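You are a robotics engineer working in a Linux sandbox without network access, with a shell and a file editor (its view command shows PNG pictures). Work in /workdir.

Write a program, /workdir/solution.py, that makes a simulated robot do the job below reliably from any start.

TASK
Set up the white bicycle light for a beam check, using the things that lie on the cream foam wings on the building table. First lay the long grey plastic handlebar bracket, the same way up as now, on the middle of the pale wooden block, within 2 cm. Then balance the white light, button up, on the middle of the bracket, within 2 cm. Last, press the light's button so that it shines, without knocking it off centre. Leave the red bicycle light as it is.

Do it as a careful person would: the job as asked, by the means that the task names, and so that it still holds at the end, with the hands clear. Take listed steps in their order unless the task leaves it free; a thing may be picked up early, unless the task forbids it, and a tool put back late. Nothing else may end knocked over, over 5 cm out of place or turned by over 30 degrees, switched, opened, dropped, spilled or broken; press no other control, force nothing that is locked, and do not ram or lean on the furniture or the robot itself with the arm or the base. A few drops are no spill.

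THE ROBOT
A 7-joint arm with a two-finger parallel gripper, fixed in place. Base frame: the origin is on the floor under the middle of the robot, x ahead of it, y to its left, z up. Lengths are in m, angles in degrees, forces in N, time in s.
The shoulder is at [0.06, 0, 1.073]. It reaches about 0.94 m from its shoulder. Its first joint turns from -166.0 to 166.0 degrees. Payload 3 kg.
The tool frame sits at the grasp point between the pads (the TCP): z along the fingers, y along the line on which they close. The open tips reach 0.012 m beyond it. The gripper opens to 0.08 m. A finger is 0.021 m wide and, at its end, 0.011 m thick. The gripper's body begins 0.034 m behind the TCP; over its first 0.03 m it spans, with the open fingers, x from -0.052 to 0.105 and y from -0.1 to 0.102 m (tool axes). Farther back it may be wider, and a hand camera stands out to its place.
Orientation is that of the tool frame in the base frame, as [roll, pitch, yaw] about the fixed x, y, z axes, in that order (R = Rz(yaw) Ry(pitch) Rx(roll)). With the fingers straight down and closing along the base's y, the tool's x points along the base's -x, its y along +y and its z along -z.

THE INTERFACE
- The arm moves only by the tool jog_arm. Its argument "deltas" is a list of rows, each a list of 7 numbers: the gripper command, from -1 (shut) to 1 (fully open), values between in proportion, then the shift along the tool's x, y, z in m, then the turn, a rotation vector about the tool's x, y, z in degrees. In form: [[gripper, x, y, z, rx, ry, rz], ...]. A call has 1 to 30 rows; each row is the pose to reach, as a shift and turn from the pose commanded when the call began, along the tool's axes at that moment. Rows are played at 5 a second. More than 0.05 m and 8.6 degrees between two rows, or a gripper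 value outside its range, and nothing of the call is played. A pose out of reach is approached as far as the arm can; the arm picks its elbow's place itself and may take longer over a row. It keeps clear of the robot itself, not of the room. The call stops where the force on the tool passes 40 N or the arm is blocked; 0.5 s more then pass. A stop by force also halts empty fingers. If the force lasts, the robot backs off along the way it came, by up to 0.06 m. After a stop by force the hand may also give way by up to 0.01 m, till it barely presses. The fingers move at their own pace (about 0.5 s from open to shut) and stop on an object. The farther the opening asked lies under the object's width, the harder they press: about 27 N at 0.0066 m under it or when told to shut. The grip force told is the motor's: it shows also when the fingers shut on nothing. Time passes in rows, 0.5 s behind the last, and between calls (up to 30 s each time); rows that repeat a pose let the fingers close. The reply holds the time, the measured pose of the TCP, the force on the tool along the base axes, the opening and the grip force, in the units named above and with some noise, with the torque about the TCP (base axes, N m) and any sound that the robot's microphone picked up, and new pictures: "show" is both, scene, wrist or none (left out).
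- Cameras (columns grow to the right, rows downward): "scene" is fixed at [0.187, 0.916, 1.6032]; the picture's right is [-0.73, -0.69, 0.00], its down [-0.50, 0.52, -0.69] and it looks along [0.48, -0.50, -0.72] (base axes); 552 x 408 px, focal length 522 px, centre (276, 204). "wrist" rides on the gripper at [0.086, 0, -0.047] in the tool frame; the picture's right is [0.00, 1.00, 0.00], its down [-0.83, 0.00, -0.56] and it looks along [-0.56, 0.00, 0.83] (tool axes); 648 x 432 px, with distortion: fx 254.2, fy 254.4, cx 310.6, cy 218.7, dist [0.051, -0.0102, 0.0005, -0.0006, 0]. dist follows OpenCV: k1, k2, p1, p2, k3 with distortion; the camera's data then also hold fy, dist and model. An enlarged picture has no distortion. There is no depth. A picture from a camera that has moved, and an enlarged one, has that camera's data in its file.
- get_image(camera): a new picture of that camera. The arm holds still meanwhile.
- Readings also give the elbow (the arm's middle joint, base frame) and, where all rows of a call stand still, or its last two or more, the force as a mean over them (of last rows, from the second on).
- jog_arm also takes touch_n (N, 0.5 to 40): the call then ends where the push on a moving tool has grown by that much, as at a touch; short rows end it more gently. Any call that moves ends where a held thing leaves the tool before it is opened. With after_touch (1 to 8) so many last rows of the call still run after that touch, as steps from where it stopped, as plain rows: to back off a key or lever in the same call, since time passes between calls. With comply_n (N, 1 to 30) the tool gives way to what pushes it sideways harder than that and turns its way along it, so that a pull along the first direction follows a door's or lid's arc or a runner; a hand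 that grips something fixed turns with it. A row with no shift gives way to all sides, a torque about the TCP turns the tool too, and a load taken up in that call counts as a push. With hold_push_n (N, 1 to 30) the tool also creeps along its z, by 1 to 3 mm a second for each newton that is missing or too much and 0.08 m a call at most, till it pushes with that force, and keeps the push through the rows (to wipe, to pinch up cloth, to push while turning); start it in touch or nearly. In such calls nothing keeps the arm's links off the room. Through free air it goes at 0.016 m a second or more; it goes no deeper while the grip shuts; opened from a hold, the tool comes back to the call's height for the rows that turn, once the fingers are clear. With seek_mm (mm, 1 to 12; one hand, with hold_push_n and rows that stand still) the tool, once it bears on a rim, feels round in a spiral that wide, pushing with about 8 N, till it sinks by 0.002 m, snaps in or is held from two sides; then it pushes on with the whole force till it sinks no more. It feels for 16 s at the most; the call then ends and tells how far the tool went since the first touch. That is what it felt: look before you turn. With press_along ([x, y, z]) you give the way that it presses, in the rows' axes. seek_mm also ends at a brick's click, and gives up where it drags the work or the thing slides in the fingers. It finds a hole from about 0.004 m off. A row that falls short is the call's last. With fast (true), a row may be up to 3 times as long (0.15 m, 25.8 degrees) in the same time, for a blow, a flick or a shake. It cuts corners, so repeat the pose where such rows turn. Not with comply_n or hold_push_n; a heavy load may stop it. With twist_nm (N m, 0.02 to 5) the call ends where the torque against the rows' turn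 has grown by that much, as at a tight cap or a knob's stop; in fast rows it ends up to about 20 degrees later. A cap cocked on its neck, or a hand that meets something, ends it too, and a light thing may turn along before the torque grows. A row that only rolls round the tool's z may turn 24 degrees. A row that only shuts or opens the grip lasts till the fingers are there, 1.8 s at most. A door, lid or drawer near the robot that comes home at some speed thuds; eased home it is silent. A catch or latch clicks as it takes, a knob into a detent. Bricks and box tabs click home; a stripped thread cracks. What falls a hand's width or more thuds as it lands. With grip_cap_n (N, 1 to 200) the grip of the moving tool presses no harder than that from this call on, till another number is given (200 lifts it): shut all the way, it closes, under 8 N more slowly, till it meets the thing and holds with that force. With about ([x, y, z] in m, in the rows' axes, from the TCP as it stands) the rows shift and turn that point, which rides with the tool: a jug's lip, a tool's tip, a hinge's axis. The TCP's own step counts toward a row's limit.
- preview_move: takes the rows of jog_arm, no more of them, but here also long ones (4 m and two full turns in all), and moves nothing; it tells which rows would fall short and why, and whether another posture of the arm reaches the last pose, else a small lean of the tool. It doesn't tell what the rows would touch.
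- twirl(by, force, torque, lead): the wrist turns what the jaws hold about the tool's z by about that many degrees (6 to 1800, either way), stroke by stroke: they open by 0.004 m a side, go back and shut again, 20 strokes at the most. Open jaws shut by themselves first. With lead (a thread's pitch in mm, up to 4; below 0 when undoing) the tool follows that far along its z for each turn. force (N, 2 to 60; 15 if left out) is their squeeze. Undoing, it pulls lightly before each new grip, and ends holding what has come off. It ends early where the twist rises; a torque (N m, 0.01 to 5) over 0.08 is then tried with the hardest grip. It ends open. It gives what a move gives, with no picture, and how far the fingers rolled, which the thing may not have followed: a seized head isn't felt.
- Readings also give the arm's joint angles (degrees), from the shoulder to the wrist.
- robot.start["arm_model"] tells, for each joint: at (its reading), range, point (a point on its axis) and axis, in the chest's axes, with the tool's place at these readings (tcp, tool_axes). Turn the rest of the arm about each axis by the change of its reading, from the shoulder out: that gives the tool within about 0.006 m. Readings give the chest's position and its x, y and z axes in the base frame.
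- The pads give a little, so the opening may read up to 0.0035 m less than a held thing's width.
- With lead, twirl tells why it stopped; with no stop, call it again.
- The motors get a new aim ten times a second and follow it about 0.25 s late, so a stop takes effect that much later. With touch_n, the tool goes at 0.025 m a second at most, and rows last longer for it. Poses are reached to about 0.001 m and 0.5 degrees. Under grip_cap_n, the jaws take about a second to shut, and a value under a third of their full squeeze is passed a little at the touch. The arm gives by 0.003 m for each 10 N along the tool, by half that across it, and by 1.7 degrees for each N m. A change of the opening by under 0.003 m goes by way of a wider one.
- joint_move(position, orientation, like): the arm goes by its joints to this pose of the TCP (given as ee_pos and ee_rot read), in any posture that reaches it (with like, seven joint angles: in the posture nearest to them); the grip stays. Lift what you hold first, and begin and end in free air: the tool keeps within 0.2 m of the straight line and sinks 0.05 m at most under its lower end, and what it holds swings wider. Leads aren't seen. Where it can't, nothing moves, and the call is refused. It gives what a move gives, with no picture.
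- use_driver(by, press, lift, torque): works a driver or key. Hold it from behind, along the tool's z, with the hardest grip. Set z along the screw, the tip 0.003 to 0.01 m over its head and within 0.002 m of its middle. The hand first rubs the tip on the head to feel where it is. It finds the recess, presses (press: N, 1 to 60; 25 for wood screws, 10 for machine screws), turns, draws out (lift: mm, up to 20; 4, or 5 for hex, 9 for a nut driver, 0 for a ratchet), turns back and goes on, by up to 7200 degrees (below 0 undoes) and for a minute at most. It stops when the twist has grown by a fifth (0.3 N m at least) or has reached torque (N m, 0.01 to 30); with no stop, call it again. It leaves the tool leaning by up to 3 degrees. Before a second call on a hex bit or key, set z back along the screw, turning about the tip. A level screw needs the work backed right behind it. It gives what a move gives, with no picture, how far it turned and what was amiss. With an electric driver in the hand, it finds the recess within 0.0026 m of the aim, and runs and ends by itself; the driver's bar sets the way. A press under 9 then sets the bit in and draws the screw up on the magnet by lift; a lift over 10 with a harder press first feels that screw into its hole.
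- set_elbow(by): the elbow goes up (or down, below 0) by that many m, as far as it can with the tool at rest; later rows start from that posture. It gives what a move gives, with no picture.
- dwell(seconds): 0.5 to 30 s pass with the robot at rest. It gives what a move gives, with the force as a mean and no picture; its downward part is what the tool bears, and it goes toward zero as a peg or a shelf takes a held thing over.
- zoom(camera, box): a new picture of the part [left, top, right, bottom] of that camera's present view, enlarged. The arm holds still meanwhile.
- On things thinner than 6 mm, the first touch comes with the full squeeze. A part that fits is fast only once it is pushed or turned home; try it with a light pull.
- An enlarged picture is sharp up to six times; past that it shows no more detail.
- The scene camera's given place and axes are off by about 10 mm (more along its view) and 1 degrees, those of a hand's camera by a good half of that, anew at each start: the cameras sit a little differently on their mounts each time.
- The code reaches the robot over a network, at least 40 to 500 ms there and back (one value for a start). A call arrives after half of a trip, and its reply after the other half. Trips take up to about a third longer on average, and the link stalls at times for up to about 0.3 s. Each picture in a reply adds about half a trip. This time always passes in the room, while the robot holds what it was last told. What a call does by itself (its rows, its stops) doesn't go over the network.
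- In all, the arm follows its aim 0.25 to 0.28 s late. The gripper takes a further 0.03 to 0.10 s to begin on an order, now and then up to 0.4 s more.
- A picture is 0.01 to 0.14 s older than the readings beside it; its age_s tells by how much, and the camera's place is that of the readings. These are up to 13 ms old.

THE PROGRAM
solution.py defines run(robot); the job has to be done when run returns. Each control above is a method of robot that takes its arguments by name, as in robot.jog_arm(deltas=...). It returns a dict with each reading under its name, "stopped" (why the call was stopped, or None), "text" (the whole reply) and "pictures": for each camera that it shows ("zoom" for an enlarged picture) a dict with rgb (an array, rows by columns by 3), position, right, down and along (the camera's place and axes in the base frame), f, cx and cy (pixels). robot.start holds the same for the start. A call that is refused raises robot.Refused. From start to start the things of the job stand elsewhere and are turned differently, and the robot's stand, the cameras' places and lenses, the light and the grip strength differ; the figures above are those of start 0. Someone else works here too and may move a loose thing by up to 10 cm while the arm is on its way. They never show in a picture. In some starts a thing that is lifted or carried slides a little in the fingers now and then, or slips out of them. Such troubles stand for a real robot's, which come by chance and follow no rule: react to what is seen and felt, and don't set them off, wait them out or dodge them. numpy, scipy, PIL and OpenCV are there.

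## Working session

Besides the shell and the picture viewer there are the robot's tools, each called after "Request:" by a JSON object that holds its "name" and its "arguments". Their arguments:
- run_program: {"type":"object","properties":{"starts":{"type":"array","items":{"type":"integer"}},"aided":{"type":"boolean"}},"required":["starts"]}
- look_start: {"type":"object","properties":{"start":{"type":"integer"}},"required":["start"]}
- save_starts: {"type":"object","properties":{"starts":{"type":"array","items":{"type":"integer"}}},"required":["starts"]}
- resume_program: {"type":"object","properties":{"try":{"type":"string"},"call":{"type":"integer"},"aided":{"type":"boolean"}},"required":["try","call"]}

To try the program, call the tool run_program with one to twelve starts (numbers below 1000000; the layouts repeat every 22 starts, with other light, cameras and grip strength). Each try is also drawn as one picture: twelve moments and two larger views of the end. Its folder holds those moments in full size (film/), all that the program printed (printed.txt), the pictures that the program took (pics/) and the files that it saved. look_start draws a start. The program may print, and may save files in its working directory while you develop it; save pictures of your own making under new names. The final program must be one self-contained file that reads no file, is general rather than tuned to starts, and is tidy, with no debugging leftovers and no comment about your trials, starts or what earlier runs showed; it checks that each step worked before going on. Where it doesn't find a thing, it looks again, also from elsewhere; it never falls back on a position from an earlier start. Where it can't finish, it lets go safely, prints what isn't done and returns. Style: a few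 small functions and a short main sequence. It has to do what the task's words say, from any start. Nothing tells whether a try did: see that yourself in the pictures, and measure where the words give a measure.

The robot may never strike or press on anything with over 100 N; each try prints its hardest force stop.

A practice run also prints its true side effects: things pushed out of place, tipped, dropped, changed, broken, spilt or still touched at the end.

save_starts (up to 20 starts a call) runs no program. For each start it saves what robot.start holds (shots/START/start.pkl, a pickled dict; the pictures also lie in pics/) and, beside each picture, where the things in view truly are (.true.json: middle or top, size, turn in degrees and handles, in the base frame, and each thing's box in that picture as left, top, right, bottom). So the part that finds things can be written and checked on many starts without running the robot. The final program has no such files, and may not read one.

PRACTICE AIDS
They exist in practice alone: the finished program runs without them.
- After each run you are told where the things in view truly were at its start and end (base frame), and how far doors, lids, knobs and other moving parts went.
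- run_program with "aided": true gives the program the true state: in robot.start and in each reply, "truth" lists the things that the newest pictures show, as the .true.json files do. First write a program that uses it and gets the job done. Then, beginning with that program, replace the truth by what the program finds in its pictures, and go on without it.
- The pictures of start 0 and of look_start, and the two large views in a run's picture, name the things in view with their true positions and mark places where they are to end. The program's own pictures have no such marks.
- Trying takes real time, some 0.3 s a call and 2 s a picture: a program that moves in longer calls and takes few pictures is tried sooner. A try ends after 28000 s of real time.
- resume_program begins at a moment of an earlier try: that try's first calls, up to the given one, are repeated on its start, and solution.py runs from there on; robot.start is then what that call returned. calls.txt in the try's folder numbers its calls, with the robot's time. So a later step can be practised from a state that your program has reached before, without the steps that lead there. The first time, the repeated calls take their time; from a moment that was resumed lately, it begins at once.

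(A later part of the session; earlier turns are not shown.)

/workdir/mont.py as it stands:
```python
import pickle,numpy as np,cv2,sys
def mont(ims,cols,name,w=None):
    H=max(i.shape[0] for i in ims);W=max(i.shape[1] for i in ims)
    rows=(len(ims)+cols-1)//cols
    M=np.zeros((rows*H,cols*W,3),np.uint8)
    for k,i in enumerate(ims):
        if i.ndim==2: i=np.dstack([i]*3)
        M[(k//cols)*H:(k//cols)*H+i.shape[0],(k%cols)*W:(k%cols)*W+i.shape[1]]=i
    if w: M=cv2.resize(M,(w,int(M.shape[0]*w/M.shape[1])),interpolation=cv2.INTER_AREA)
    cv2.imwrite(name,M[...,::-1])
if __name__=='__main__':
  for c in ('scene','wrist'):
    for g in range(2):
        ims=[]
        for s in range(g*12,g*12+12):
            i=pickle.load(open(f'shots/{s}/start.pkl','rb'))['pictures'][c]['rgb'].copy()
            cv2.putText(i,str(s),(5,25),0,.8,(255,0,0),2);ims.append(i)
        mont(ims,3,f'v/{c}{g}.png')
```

View /workdir/v/scene0.png

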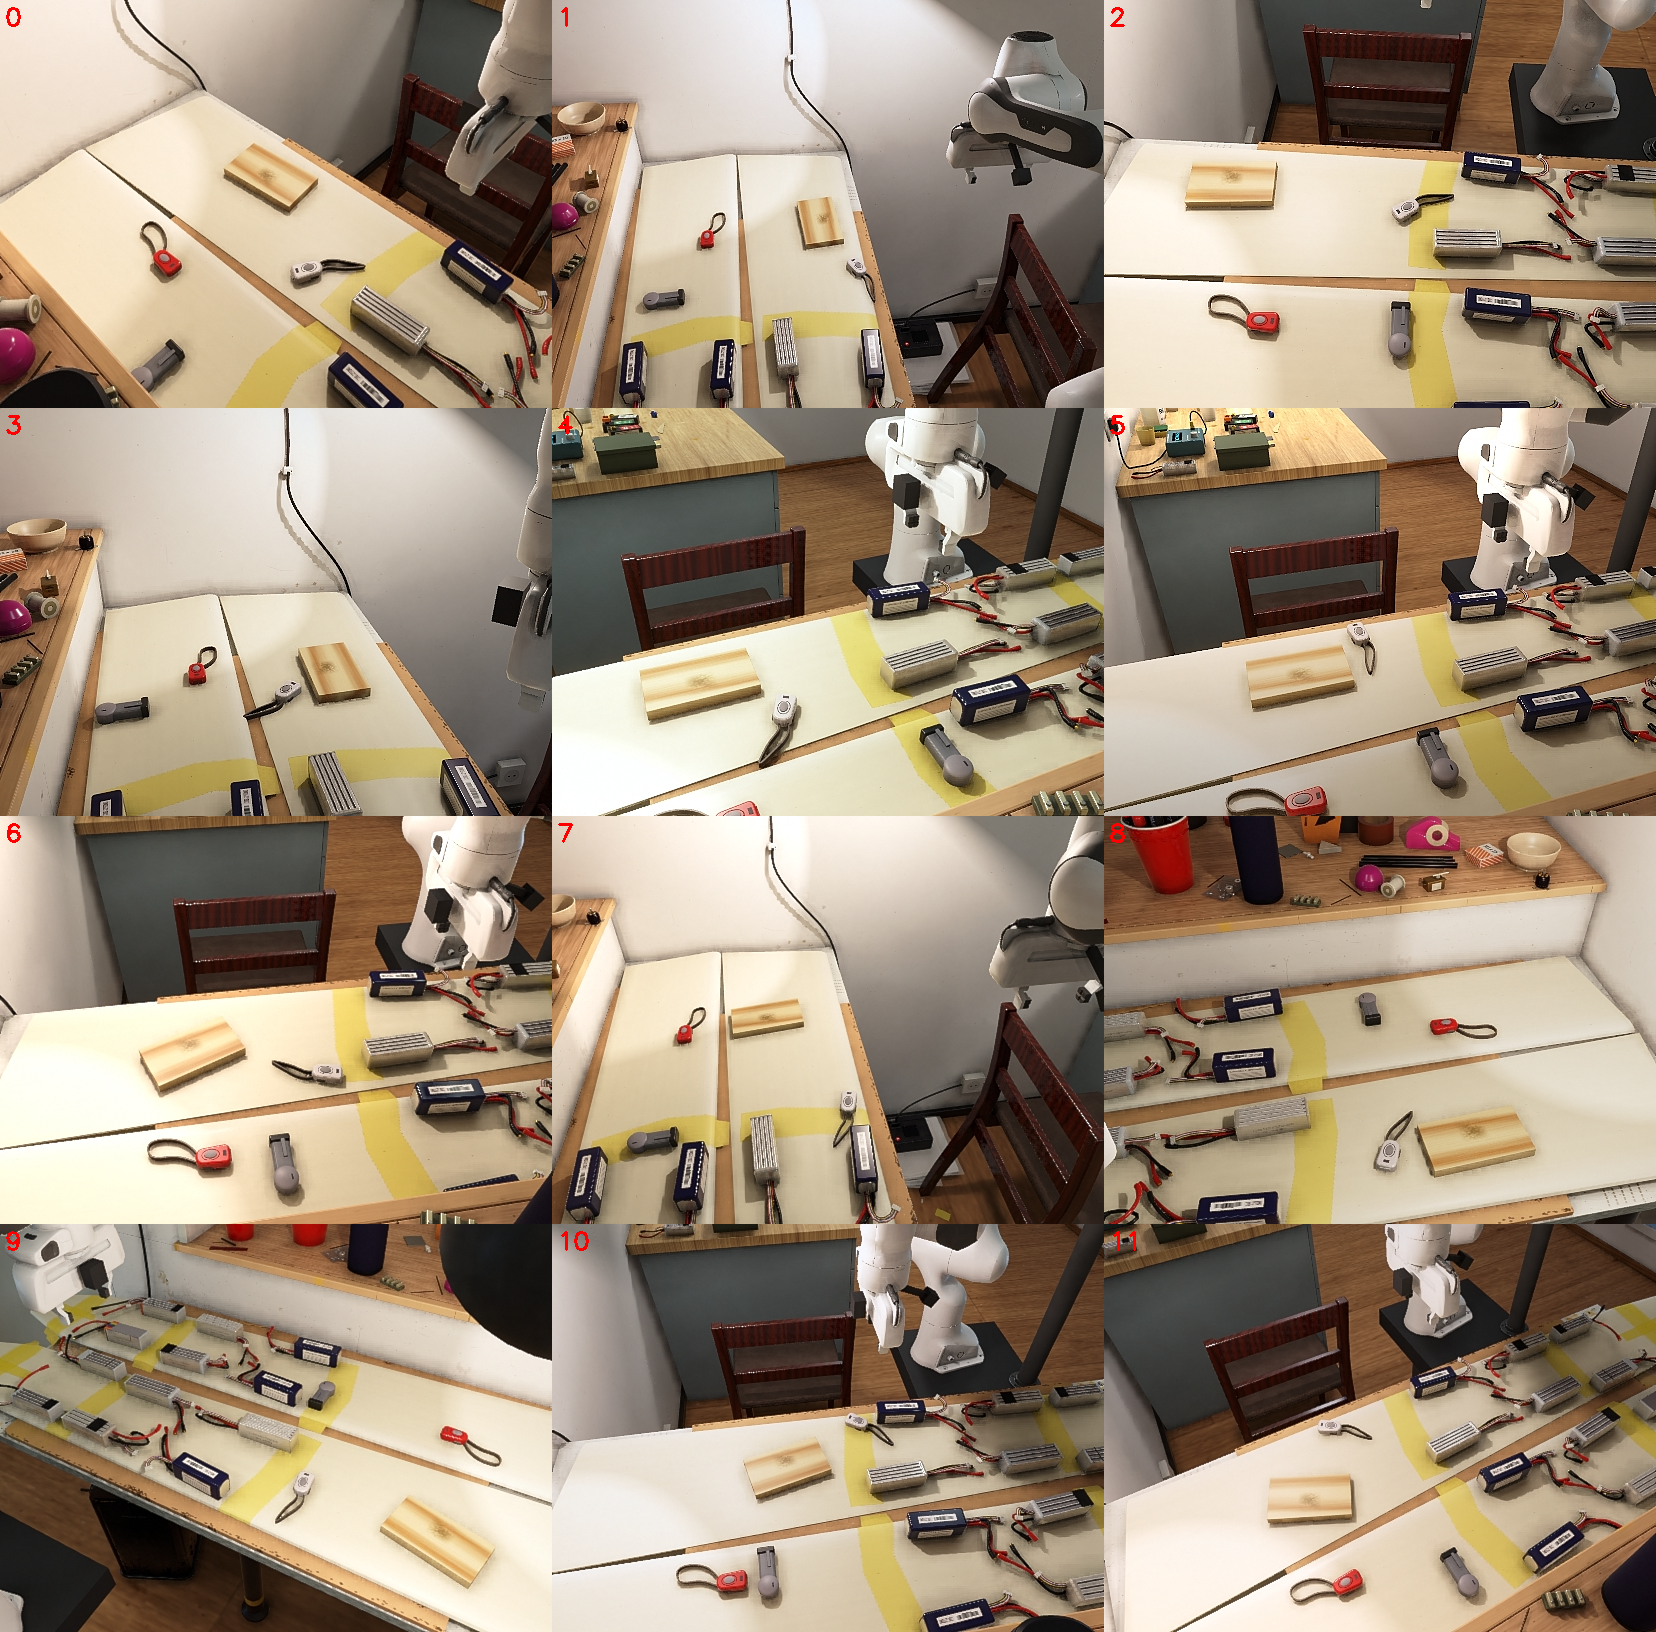

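View /workdir/v/scene1.png

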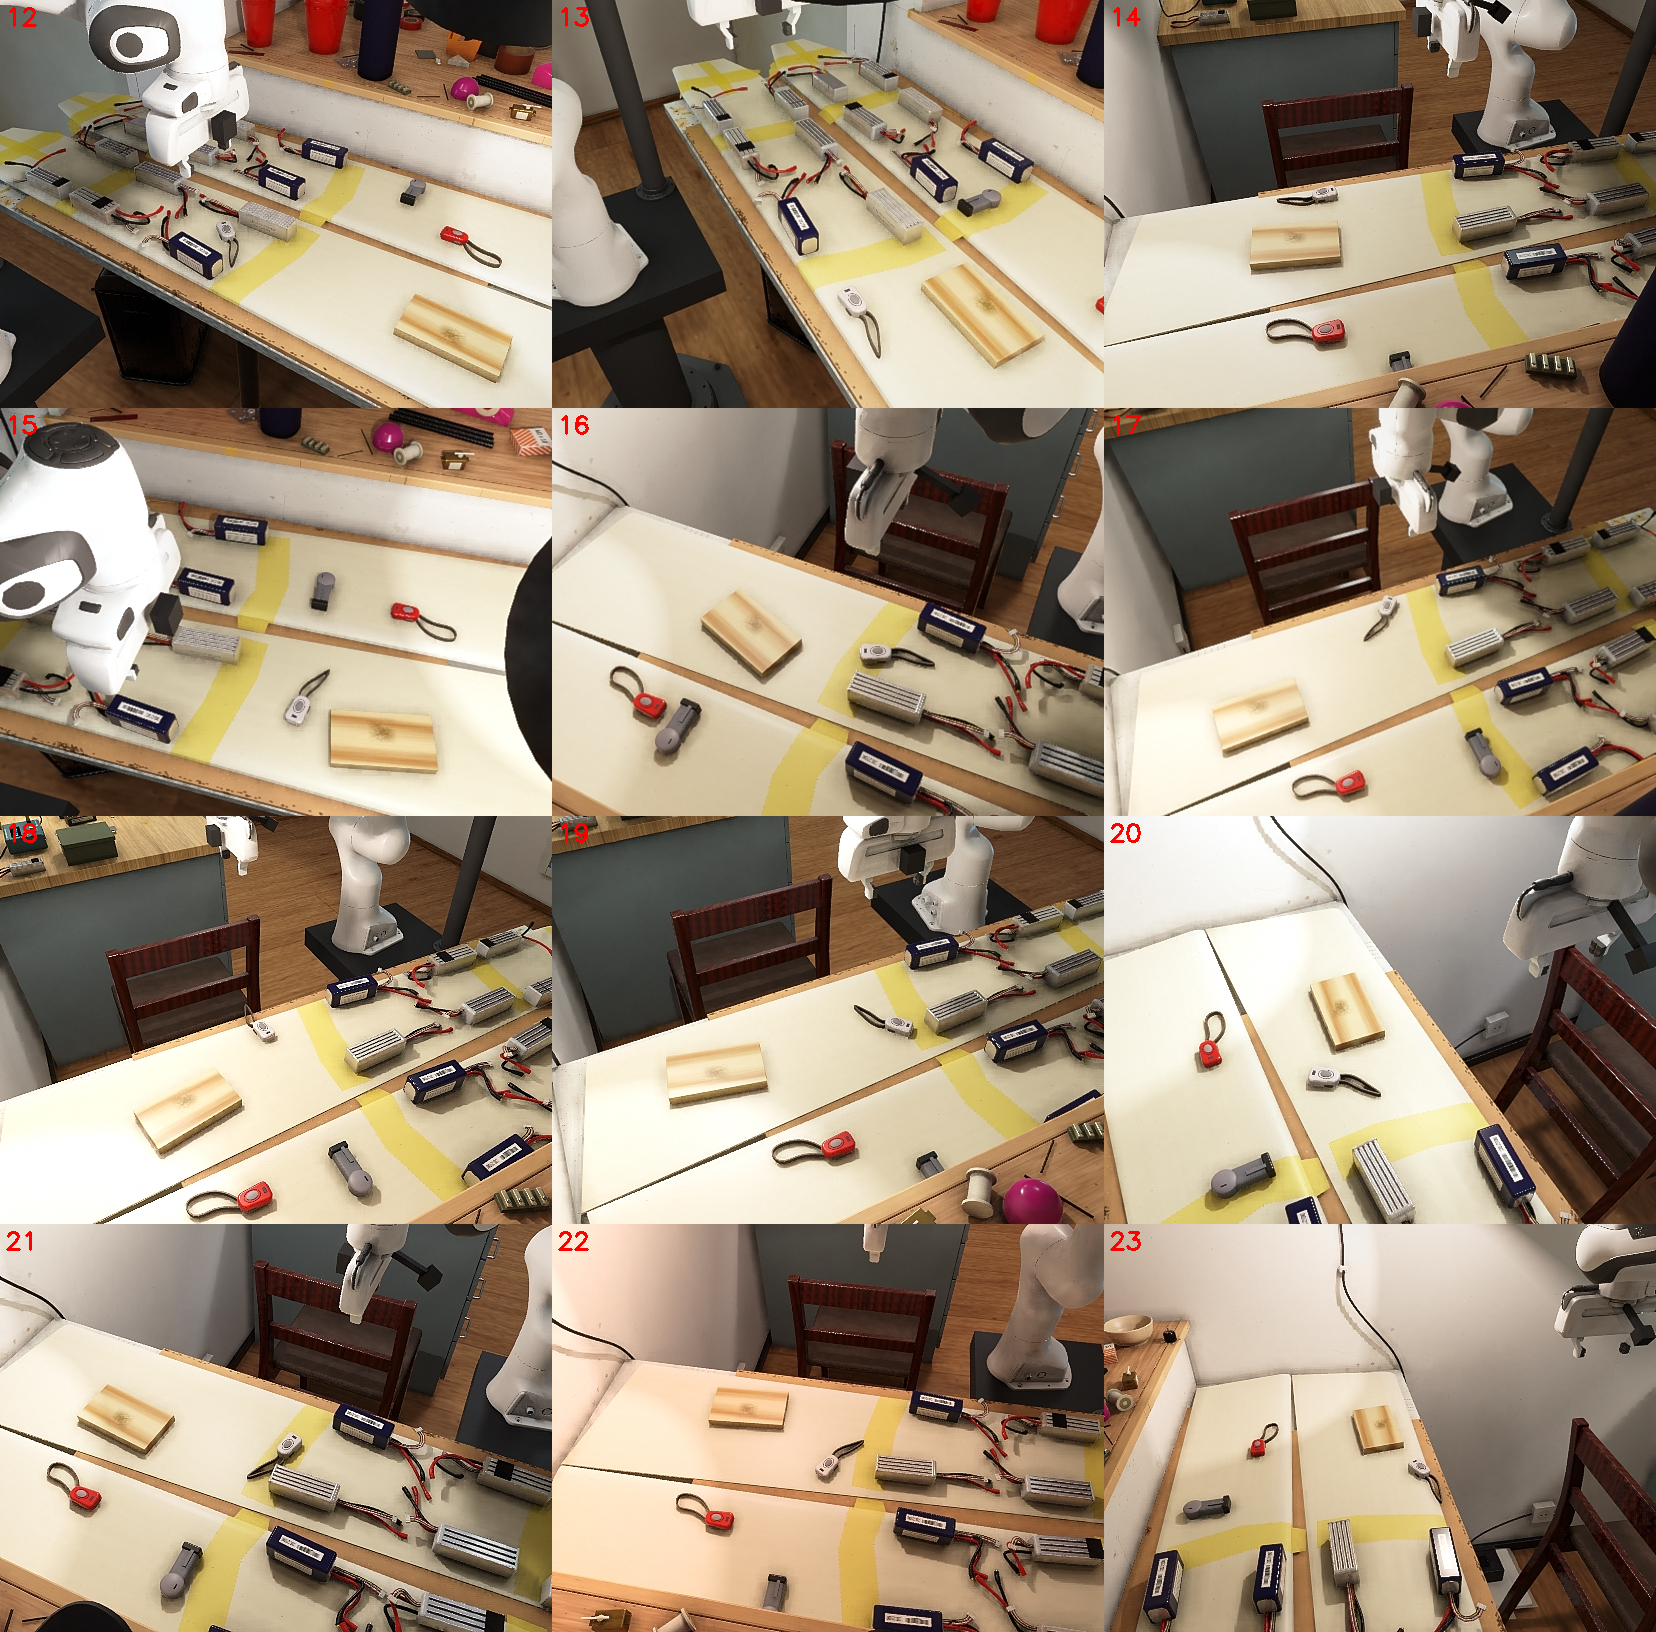

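```bash
cd /workdir; cat > tab2.py <<'E'
import json,pickle,sys,glob,os,numpy as np
for s in range(22):
    T={}
    for ss in (s,s+22):
      if not os.path.exists(f'shots/{ss}'): continue
      for c in ('scene','wrist'):
        for t in json.load(open(f'shots/{ss}/pics/000_{c}.true.json'))['things']:
            T.setdefault(t['name'],t)
    o=''
    for n in ('handlebar bracket','spruce block','white bicycle light'):
        c=np.array(T[n]['centre'])-[0.06,0,1.073]
        o+='  r=%.3f az=%4.0f yaw=%5.0f |'%(np.hypot(*c[:2]),np.degrees(np.arctan2(c[1],c[0])),T[n]['yaw'])
    print(s,o)
names=set()
for f in glob.glob('shots/*/pics/*.true.json'):
    for t in json.load(open(f))['things']: names.add(t['name'])
print(names)
E
python3 tab2.py; grep -o '{"name": "rubber strap[^}]*}' shots/1/pics/000_scene.true.json shots/1/pics/000_wrist.true.json
```

```text
0   r=0.912 az=  58 yaw=  -90 |  r=0.738 az=  32 yaw=    4 |  r=0.664 az=  49 yaw= -121 |
1   r=0.856 az=  59 yaw=  -90 |  r=0.747 az=  31 yaw= -177 |  r=0.573 az=  33 yaw= -156 |
2   r=0.803 az=  61 yaw=  -90 |  r=0.841 az=  31 yaw= -176 |  r=0.614 az=  50 yaw= -146 |
3   r=0.913 az=   8 yaw= -135 |  r=0.702 az= -13 yaw=  -45 |  r=0.718 az=  -5 yaw=   86 |
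4   r=0.743 az=  62 yaw=  -90 |  r=0.719 az=  34 yaw=   -2 |  r=0.707 az=  45 yaw=   62 |
5   r=0.766 az=  56 yaw=  -90 |  r=0.710 az=  35 yaw=    0 |  r=0.573 az=  36 yaw=   97 |
6   r=0.848 az=  53 yaw=  -90 |  r=0.769 az=  35 yaw= -158 |  r=0.660 az=  51 yaw=  -14 |
7   r=0.808 az=  58 yaw=  -90 |  r=0.881 az=  32 yaw=   93 |  r=0.567 az=  35 yaw=  164 |
8   r=0.920 az=   8 yaw= -135 |  r=0.770 az= -14 yaw=  -42 |  r=0.656 az=  -8 yaw=   21 |
9   r=0.768 az=  64 yaw=  -90 |  r=0.787 az=  35 yaw=  -14 |  r=0.607 az=  49 yaw=  -83 |
10   r=0.886 az=  52 yaw=  -90 |  r=0.687 az=  44 yaw= -167 |  r=0.507 az=  49 yaw=  144 |
11   r=0.889 az=  61 yaw=  -90 |  r=0.791 az=  40 yaw=  -24 |  r=0.622 az=  37 yaw=  147 |
12   r=0.926 az=  54 yaw=  -90 |  r=0.840 az=  30 yaw=  179 |  r=0.510 az=  57 yaw=  -37 |
13   r=0.727 az=  63 yaw=  -90 |  r=0.705 az=  43 yaw=    1 |  r=0.527 az=  39 yaw=    1 |
14   r=0.917 az=  56 yaw=  -90 |  r=0.780 az=  35 yaw=  173 |  r=0.654 az=  30 yaw=    5 |
15   r=0.804 az=  55 yaw=  -90 |  r=0.720 az=  33 yaw=   11 |  r=0.621 az=  42 yaw=   79 |
16   r=0.861 az=  50 yaw=  -90 |  r=0.711 az=  40 yaw=  161 |  r=0.532 az=  52 yaw= -157 |
17   r=0.828 az=  63 yaw=  -90 |  r=0.886 az=  35 yaw= -179 |  r=0.555 az=  43 yaw=   47 |
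18   r=0.888 az=  55 yaw=  -90 |  r=0.855 az=  36 yaw= -169 |  r=0.633 az=  38 yaw=  -82 |
19   r=0.905 az= -39 yaw=  180 |  r=0.870 az= -65 yaw= -103 |  r=0.610 az= -48 yaw= -139 |
20   r=0.758 az=  60 yaw=  -90 |  r=0.736 az=  33 yaw=   -5 |  r=0.697 az=  45 yaw= -125 |
21   r=0.874 az=  59 yaw=  -90 |  r=0.873 az=  37 yaw=   -6 |  r=0.608 az=  50 yaw=   75 |
{'black battery lead', 'white battery pack', 'silver battery pack marked 7', 'white light button', 'foam wing', 'silver battery pack marked 2', 'balance lead', 'silver battery pack', 'fibreboard building board', 'rubber strap', 'handlebar bracket', 'striped battery pack', 'blue battery pack', 'white bicycle light', 'silver battery pack marked 5', 'spruce block', 'red battery lead'}
shots/1/pics/000_scene.true.json:{"name": "rubber strap", "centre": [0.488, 0.297, 0.895], "moves": "turns", "axis": [0.41, -0.91, -0.01], "pivot": [0.519, 0.306, 0.899], "now": 4.2, "shut_open": [-85.0, 85.0], "box": [309, 273, 324, 303]}
shots/1/pics/000_wrist.true.json:{"name": "rubber strap", "centre": [0.488, 0.297, 0.895], "moves": "turns", "axis": [0.41, -0.91, -0.01], "pivot": [0.519, 0.306, 0.899], "now": 4.2, "shut_open": [-85.0, 85.0], "box": [484, 71, 516, 144]}
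```

View /workdir/v/wrist0.png

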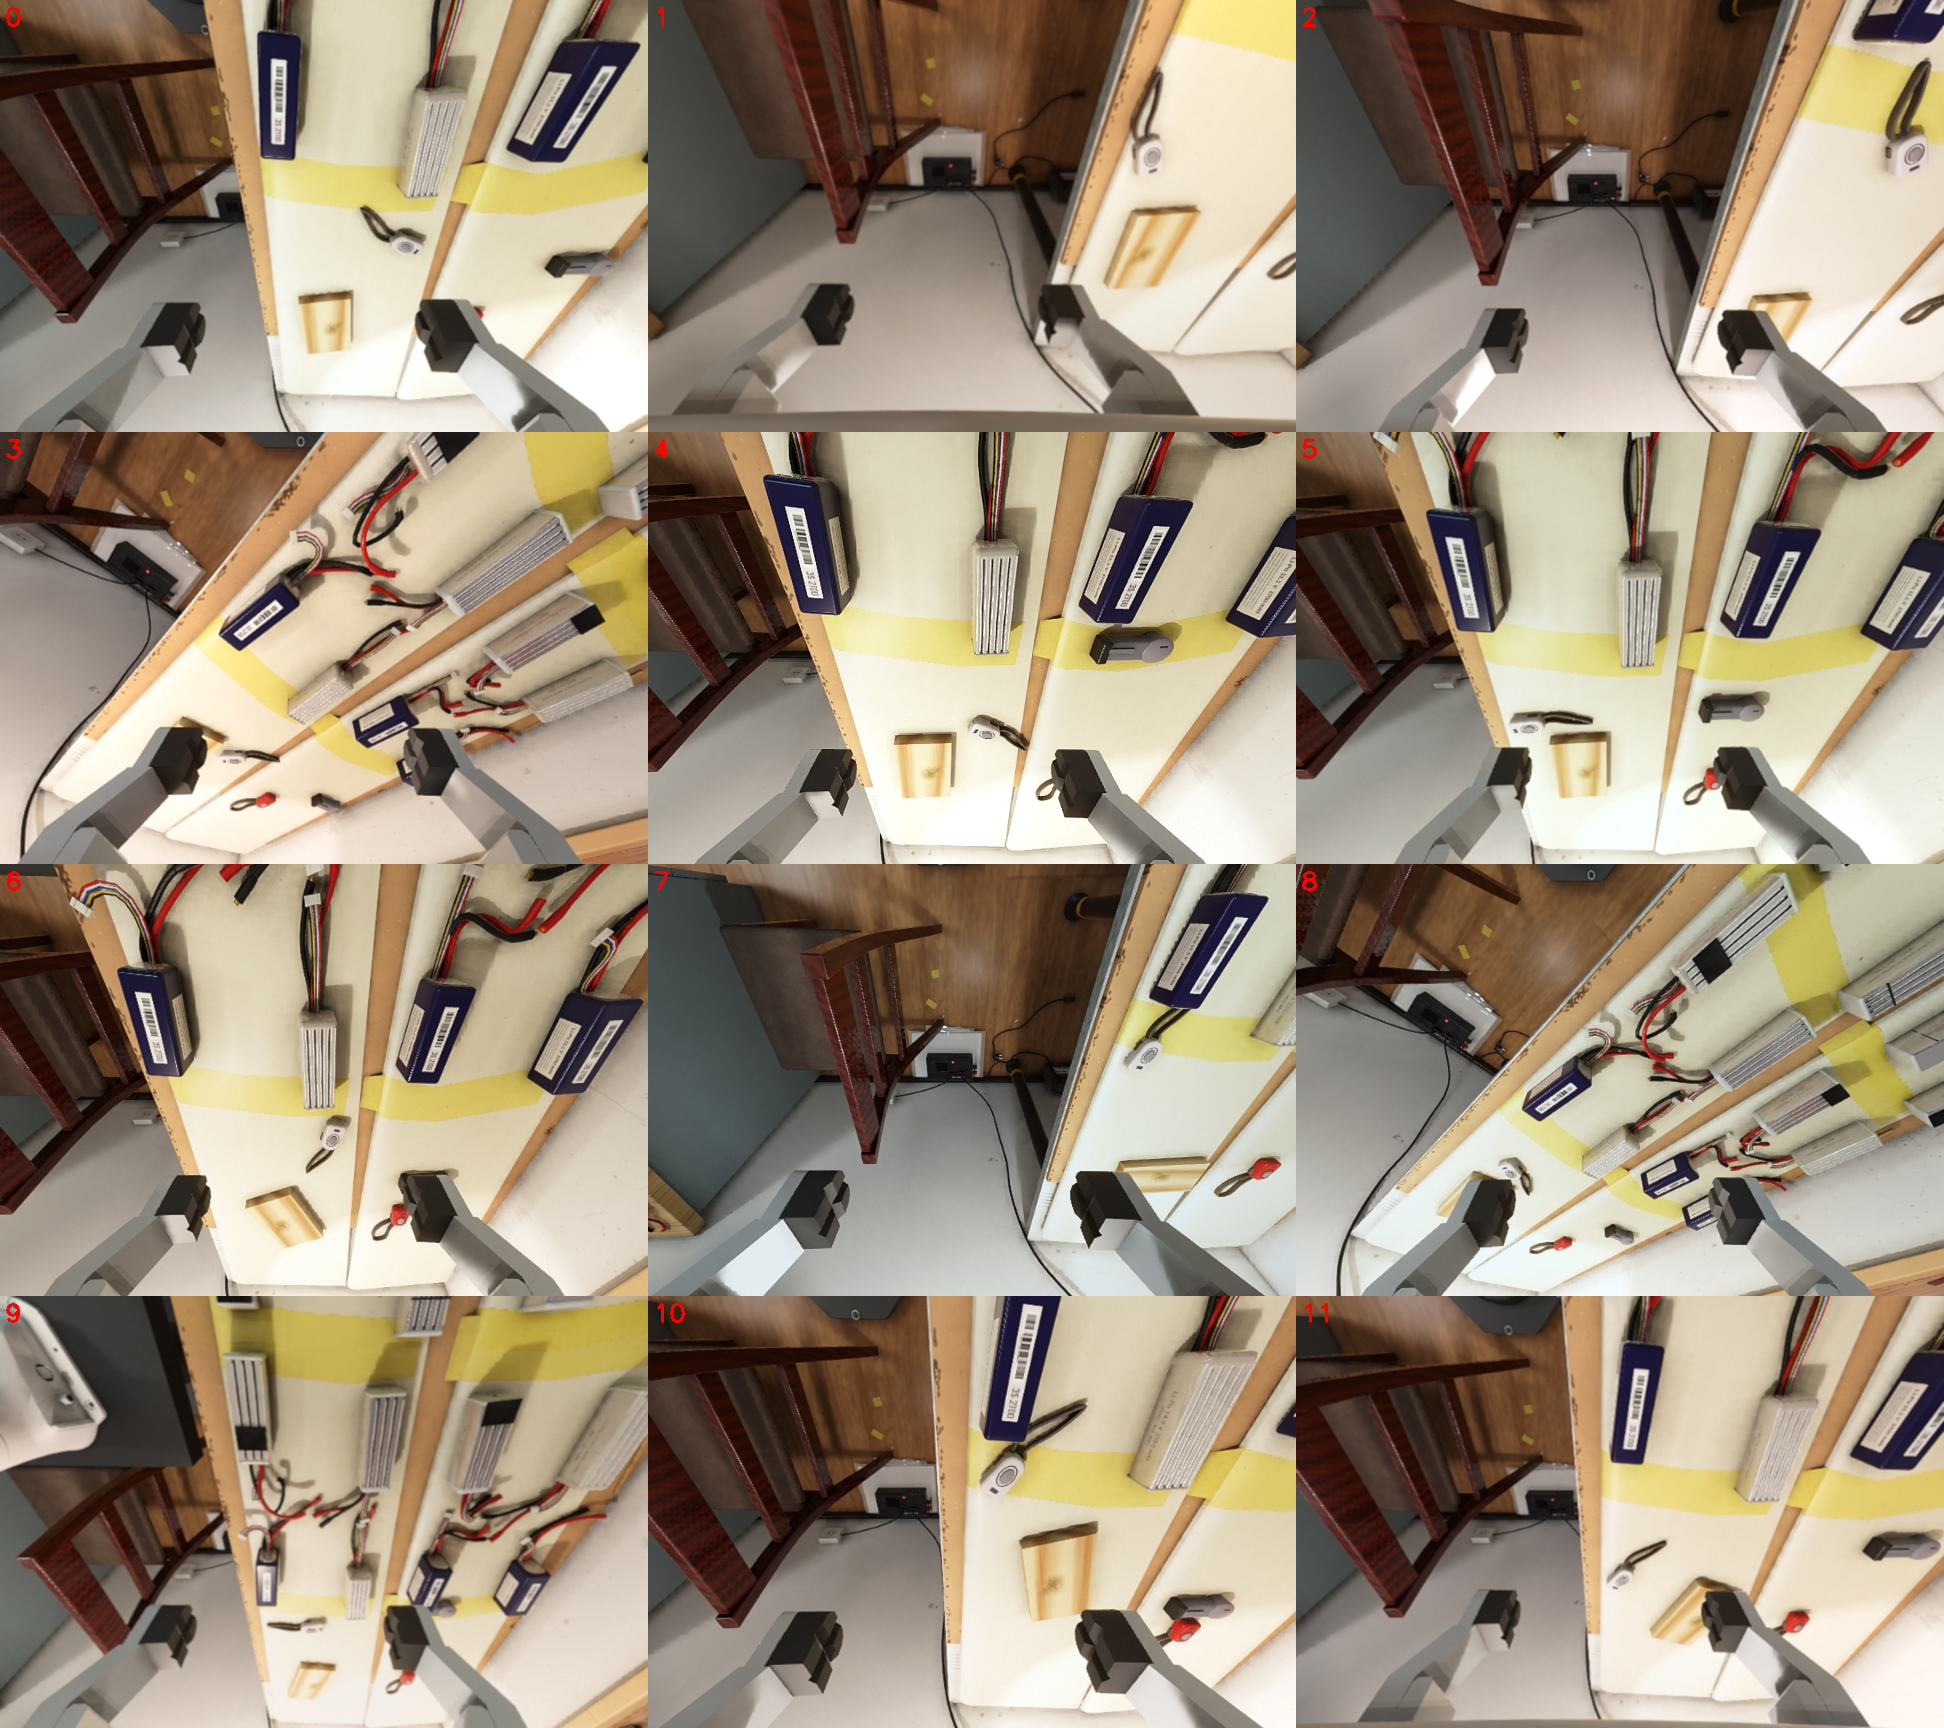

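```bash
cd /workdir; mkdir -p dev; cat > dev/lib0.py <<'E'
import numpy as np, cv2, pickle
from scipy.spatial.transform import Rotation as Rot
SH=np.array([0.06,0,1.073])
def pose(r): return np.array(r['ee_pos']),Rot.from_euler('xyz',r['ee_rot'],degrees=True)
def att(az,lean):
    """camera side toward azimuth az, fingers leaning that way"""
    a,l=np.radians([az,lean]); o=np.array([np.cos(a),np.sin(a),0]); u=np.array([0,0,1.])
    z=o*np.sin(l)-u*np.cos(l); x=o*np.cos(l)+u*np.sin(l)
    return Rot.from_matrix(np.c_[x,np.cross(z,x),z])
class Arm:
    def __init__(s,robot): s.r=robot; s.last=robot.start; s.grip=1.; s.T={}; s.n=0; s.note(robot.start)
    def note(s,r):
        if 'ee_pos' in r: s.last=r
        t=r.get('truth')
        if t:
            if isinstance(t,dict): t=t.get('things',t)
            for x in t: s.T[x['name']]=x
        return r
    def go(s,p,R=None,step=0.04,turn=8,hold=0,**kw):
        while True:
            p0,R0=pose(s.last); R=R0 if R is None else R
            d=R0.inv().apply(np.array(p)-p0); w=(R0.inv()*R).as_rotvec(degrees=True)
            n=int(max(1,np.ceil(np.linalg.norm(d)/step),np.ceil(np.linalg.norm(w)/turn)))
            rows=[[s.grip,*(d*k/n),*(w*k/n)] for k in range(1,n+1)]+[[s.grip,*d,*w]]*hold
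            r=s.note(s.r.jog_arm(deltas=[[float(x) for x in q] for q in rows[:30]],**kw))
            if len(rows)<=30 or r['stopped']: break
        p1,R1=pose(r)
        print('go',np.round(p,4),'err',np.round((p1-p)*1e3,1),'rot %.1f'%np.degrees((R1.inv()*R).magnitude()),'F',r['wrist_force'],'w',r['grip_width'],r['stopped'],r.get('joint angles'),r.get('sound',''))
        return r
    def jm(s,p,R,like=None):
        kw=dict(like=like) if like is not None else {}
        r=s.note(s.r.joint_move(position=[float(x) for x in p],orientation=R.as_euler('xyz',degrees=True).tolist(),**kw)); print(r['text']); return r
    def set(s,g,n=3,**kw):
        s.grip=g; r=s.note(s.r.jog_arm(deltas=[[g,0,0,0,0,0,0]]*n,**kw)); print('grip',g,r['grip_width'],r['grip_force'],r['wrist_force']); return r
    def pic(s,c='wrist'): return s.note(s.r.get_image(camera=c))['pictures'][c]
    def zoomat(s,c,P,half,pic=None):
        pic=pic or s.pic(c); u,v=proj(pic,P); H,W=pic['rgb'].shape[:2]; hw=half*W/H
        u=np.clip(u,hw,W-hw); v=np.clip(v,half,H-half)
        return s.note(s.r.zoom(camera=c,box=[int(u-hw),int(v-half),int(u+hw),int(v+half)]))['pictures']['zoom']
def proj(pic,P):
    d=np.array(P)-pic['position']; x=d@pic['right']/(d@pic['along']); y=d@pic['down']/(d@pic['along'])
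    k=pic.get('dist'); r2=x*x+y*y; g=1 if k is None else 1+k[0]*r2+k[1]*r2*r2
    return pic['cx']+pic['f']*x*g, pic['cy']+pic.get('fy',pic['f'])*y*g
E
cat > dev/e1.py <<'E'
def run(robot):
    a=Arm(robot); print(type(robot.start['truth']), robot.start.keys())
    B,L,K=[np.array(a.T[n]['centre']) for n in ('handlebar bracket','white bicycle light','spruce block')]
    sc=robot.start['pictures']['scene']
    z=a.zoomat('scene',B,40,sc); print({k:v for k,v in z.items() if k!='rgb'},z['rgb'].shape)
    a.zoomat('scene',L,45,sc)
    a.zoomat('scene',np.array(robot.start['ee_pos'])+[0,0,0.06],90,sc)
    R=att(55,34)
    print(robot.preview_move(deltas=[[1,0,0,0,0,0,-120]])['text'])
    a.jm([0.42,0.45,1.12],R,like=[50,0,0,120,0,100,-180])
    a.pic('wrist'); a.pic('scene')
    for P in (L,B,K):
        a.go(P+[-0.02,-0.04,0.12],R); a.pic('wrist')
    R=att(90,34)
    a.go(B+[0,-0.045,0.12],R)
    a.go(B+[0,-0.045,0.06],R); p=a.pic('wrist'); z=a.zoomat('wrist',B,80,p); print({k:v for k,v in z.items() if k!='rgb'},z['rgb'].shape)
    a.zoomat('scene',B+[0,-0.045,0.1],110,sc)
    a.go(B+[0,-0.045,0.12],R)
    R=att(0,0)
    a.go(B+[0.02,0,0.12],R);a.go(B+[0.02,0,0.04],R);p=a.pic('wrist'); a.zoomat('wrist',B,100,p)
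    a.go(B+[0.02,0,0.12],R)
E
cat dev/lib0.py dev/e1.py > solution.py
```

```text
(no output)
```

Request:
{"name": "run_program", "arguments": {"starts": [4], "aided": true}}

```text
start 4: the program ran to its end; ended at 27 s after 24 calls; force stops 0; side effects: none; picture: runs/003_start4/film.png
truly, at the start (base frame, m): handlebar bracket middle [0.404, 0.659, 0.902], turned -90.0 degrees; spruce block middle [0.659, 0.398, 0.9], turned -2.0 degrees; white bicycle light middle [0.563, 0.497, 0.895], turned 62.0 degrees; white light button middle [0.564, 0.5, 0.904], slid to -0.0 (shut 0.0, open 0.001); white battery pack middle [0.344, 0.49, 0.904], turned -88.0 degrees; black battery lead middle [0.263, 0.479, 0.892], turned to -0.4 degrees (shut -70.0, open 70.0); red battery lead middle [0.259, 0.484, 0.893], turned to -0.6 degrees (shut -70.0, open 70.0); foam wing middle [0.289, 0.432, 0.884], turned -90.0 degrees; blue battery pack middle [0.293, 0.329, 0.915], turned -96.0 degrees; balance lead middle [0.227, 0.485, 0.9], turned to -0.9 degrees (shut -80.0, open 80.0); blue battery pack middle [0.303, 0.607, 0.914], turned -94.0 degrees; black battery lead middle [0.208, 0.475, 0.89], turned to 0.0 degrees (shut -80.0, open 80.0); red battery lead middle [0.198, 0.493, 0.89], turned to 0.0 degrees (shut -80.0, open 80.0); fibreboard building board middle [0.372, 0.555, 0.874], turned -90.0 degrees; black battery lead middle [0.172, 0.439, 0.903], turned to 0.0 degrees (shut -80.0, open 80.0); red battery lead middle [0.214, 0.345, 0.9], turned to -0.5 degrees (shut -70.0, open 70.0)
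truly, at the end (base frame, m): handlebar bracket middle [0.469, 0.729, 0.898], turned -94.0 degrees; spruce block middle [0.659, 0.398, 0.9], turned -2.0 degrees; white bicycle light middle [0.563, 0.497, 0.895], turned 62.0 degrees; white light button middle [0.564, 0.5, 0.904], slid to -0.0 (shut 0.0, open 0.001); foam wing middle [0.285, 0.688, 0.883], turned -90.0 degrees; blue battery pack middle [0.303, 0.607, 0.914], turned -94.0 degrees; blue battery pack middle [0.321, 0.772, 0.906], turned -86.0 degrees; fibreboard building board middle [0.372, 0.555, 0.874], turned -90.0 degrees; terminal block middle [0.448, 0.865, 1.069], turned -22.0 degrees; white battery pack middle [0.344, 0.49, 0.904], turned -88.0 degrees; red battery lead middle [0.227, 0.613, 0.899], turned to -0.2 degrees (shut -70.0, open 70.0); black battery lead middle [0.225, 0.608, 0.899], turned to -0.2 degrees (shut -70.0, open 70.0); balance lead middle [0.238, 0.752, 0.897], turned to -0.1 degrees (shut -80.0, open 80.0); black battery lead middle [0.212, 0.645, 0.901], turned to 0.0 degrees (shut -80.0, open 80.0); rubber strap middle [0.592, 0.543, 0.887], turned to 0.2 degrees (shut -85.0, open 85.0); black battery lead middle [0.241, 0.756, 0.89], turned to -0.4 degrees (shut -70.0, open 70.0)
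truly, parts that move: white light button slides from 0 (shut) to 1 (open) mm: -0 at the start, -0 to -0 on the way, -0 at the end; black battery lead turns from -70 (shut) to 70 (open) degrees: -0.4 at the start, -0.4 to -0.4 on the way, -0.4 at the end; red battery lead turns from -70 (shut) to 70 (open) degrees: -0.6 at the start, -0.6 to -0.6 on the way, -0.6 at the end; balance lead turns from -80 (shut) to 80 (open) degrees: -0.9 at the start, -0.9 to -0.1 on the way, -0.1 at the end; black battery lead turns from -80 (shut) to 80 (open) degrees: 0 at the start, 0 to 0 on the way, 0 at the end; red battery lead turns from -80 (shut) to 80 (open) degrees: 0 at the start, 0 to 0 on the way, 0 at the end; black battery lead turns from -80 (shut) to 80 (open) degrees: 0 at the start, 0 to 0 on the way, 0 at the end; red battery lead turns from -70 (shut) to 70 (open) degrees: -0.5 at the start, -0.5 to -0.5 on the way, -0.5 at the end
<class 'list'> dict_keys(['stopped', 'text', 'clock', 'ee_pos', 'ee_rot', 'wrist_force', 'wrist_torque', 'grip_width', 'grip_force', 'joint angles', 'elbow', 'chest position', 'chest axes', 'truth', 'pictures', 'arm_model'])
{'position': array([0.7354, 1.051 , 1.4372]), 'right': array([-0.9234,  0.3838,  0.    ]), 'down': array([ 0.2115,  0.5088, -0.8345]), 'along': array([-0.3203, -0.7706, -0.551 ]), 'f': 2838.4, 'cx': -349.4, 'cy': -510.1, 'age_s': 0.107} (408, 552, 3)
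every row is in reach
clock: 6.8
ee_pos: [0.4202, 0.4498, 1.1202]
ee_rot: [179.9, -34.0, 55.0]
wrist_force: [-0.2, 0.0, 0.0]
wrist_torque: [-0.01, 0.02, 0.01]
grip_width: 0.0802
grip_force: 0.1
joint angles: [85.2, -11.8, -34.0, 135.1, -10.2, 21.0, -176.9]
elbow: [0.1072, -0.0008, 1.3971]
chest position: [0.0001, 0.0001, 1.0729]
chest axes: [[1.0, 0.0, 0.0], [0.0, 1.0, 0.0], [0.0, 0.0, 1.0]]
go [0.543 0.457 1.015] err [ 1.9 -0.4  1.5] rot 0.1 F [-1.1, -0.3, -0.5] w 0.0802 None [35.5, 13.7, 9.2, 121.9, 20.2, 11.9, -209.8] 
go [0.384 0.619 1.022] err [-0.6 -0.2 -0.1] rot 0.3 F [-0.4, -0.6, -0.6] w 0.0802 None [64.1, 17.7, -2.5, 115.3, -14.4, 13.8, -159.9] 
go [0.639 0.358 1.02 ] err [-1.1  3.7 -4.2] rot 0.5 F [-0.4, 0.4, -0.2] w 0.0802 None [-12.5, 22.3, 45.5, 118.0, 1.3, 15.3, -209.8] 
go [0.404 0.614 1.022] err [-0.2 -3.4 -0.1] rot 0.4 F [-0.1, 0.1, -0.1] w 0.0802 None [1.0, 37.6, 62.9, 110.5, -30.6, 24.3, -195.0] 
go [0.404 0.614 0.962] err [0.  2.8 0.5] rot 0.2 F [0.3, -0.3, 0.7] w 0.0802 None [7.4, 41.8, 54.8, 110.3, -34.0, 18.2, -193.6] 
{'position': array([0.4046, 0.6601, 1.0489]), 'right': array([ 1.    , -0.001 , -0.0026]), 'down': array([-0.001 , -1.    ,  0.0048]), 'along': array([-0.0026, -0.0048, -1.    ]), 'f': 693.8, 'cx': 325.2, 'cy': 217.3, 'age_s': 0.036} (436, 648, 3)
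go [0.404 0.614 1.022] err [ 0.6 -1.1 -1.3] rot 0.4 F [0.0, 0.5, -0.8] w 0.0802 None [1.2, 38.4, 62.9, 110.0, -30.6, 24.3, -195.5] 
go [0.424 0.659 1.022] err [ 0.6 -0.9  1.9] rot 0.1 F [-0.5, -0.3, -0.7] w 0.0802 None [42.0, 45.8, 31.6, 62.9, -22.6, 77.0, -109.5] 
go [0.424 0.659 0.942] err [-0.4  1.5 -0.6] rot 0.3 F [0.2, 0.0, -0.5] w 0.0802 None [41.7, 49.5, 30.2, 68.8, -24.4, 67.7, -107.6] 
go [0.424 0.659 1.022] err [-0.8 -1.3  0.4] rot 0.2 F [-0.4, 0.0, 0.2] w 0.0802 None [41.8, 45.4, 31.6, 63.8, -22.6, 76.3, -109.4]
```

```bash
cd /workdir; ls runs/003_start4 runs/003_start4/pics; cat runs/003_start4/calls.txt | cut -c1-150 | head -8; cat > m.py <<'E'
import sys,cv2,glob
from mont import mont
cols=int(sys.argv[1]); w=int(sys.argv[2]); ims=[]
for f in sys.argv[3:]:
    i=cv2.imread(f)[...,::-1].copy(); cv2.putText(i,f.split('/')[-1][:-4][:14],(5,22),0,.7,(255,0,0),2); ims.append(i)
mont(ims,cols,'v/m.png',w or None)
E
python3 m.py 3 0 $(ls runs/003_start4/pics/*.png | grep -v 000_)
```

```text
runs/003_start4:
calls.txt
film
film.png
pics
printed.txt
solution.py

runs/003_start4/pics:
000_scene.json
000_scene.png
000_wrist.json
000_wrist.png
001_zoom.json
001_zoom.png
002_zoom.json
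002_zoom.png
003_zoom.json
003_zoom.png
007_wrist.json
007_wrist.png
008_scene.json
008_scene.png
010_wrist.json
010_wrist.png
012_wrist.json
012_wrist.png
015_wrist.json
015_wrist.png
018_wrist.json
018_wrist.png
019_zoom.json
019_zoom.png
020_zoom.json
020_zoom.png
026_wrist.json
026_wrist.png
027_zoom.json
027_zoom.png
1 0.1 s zoom
2 0.2 s zoom
3 0.3 s zoom
4 0.4 s preview_move
5 6.8 s joint_move
6 6.8 s get_image
7 7.0 s get_image
8 9.1 s jog_arm
```

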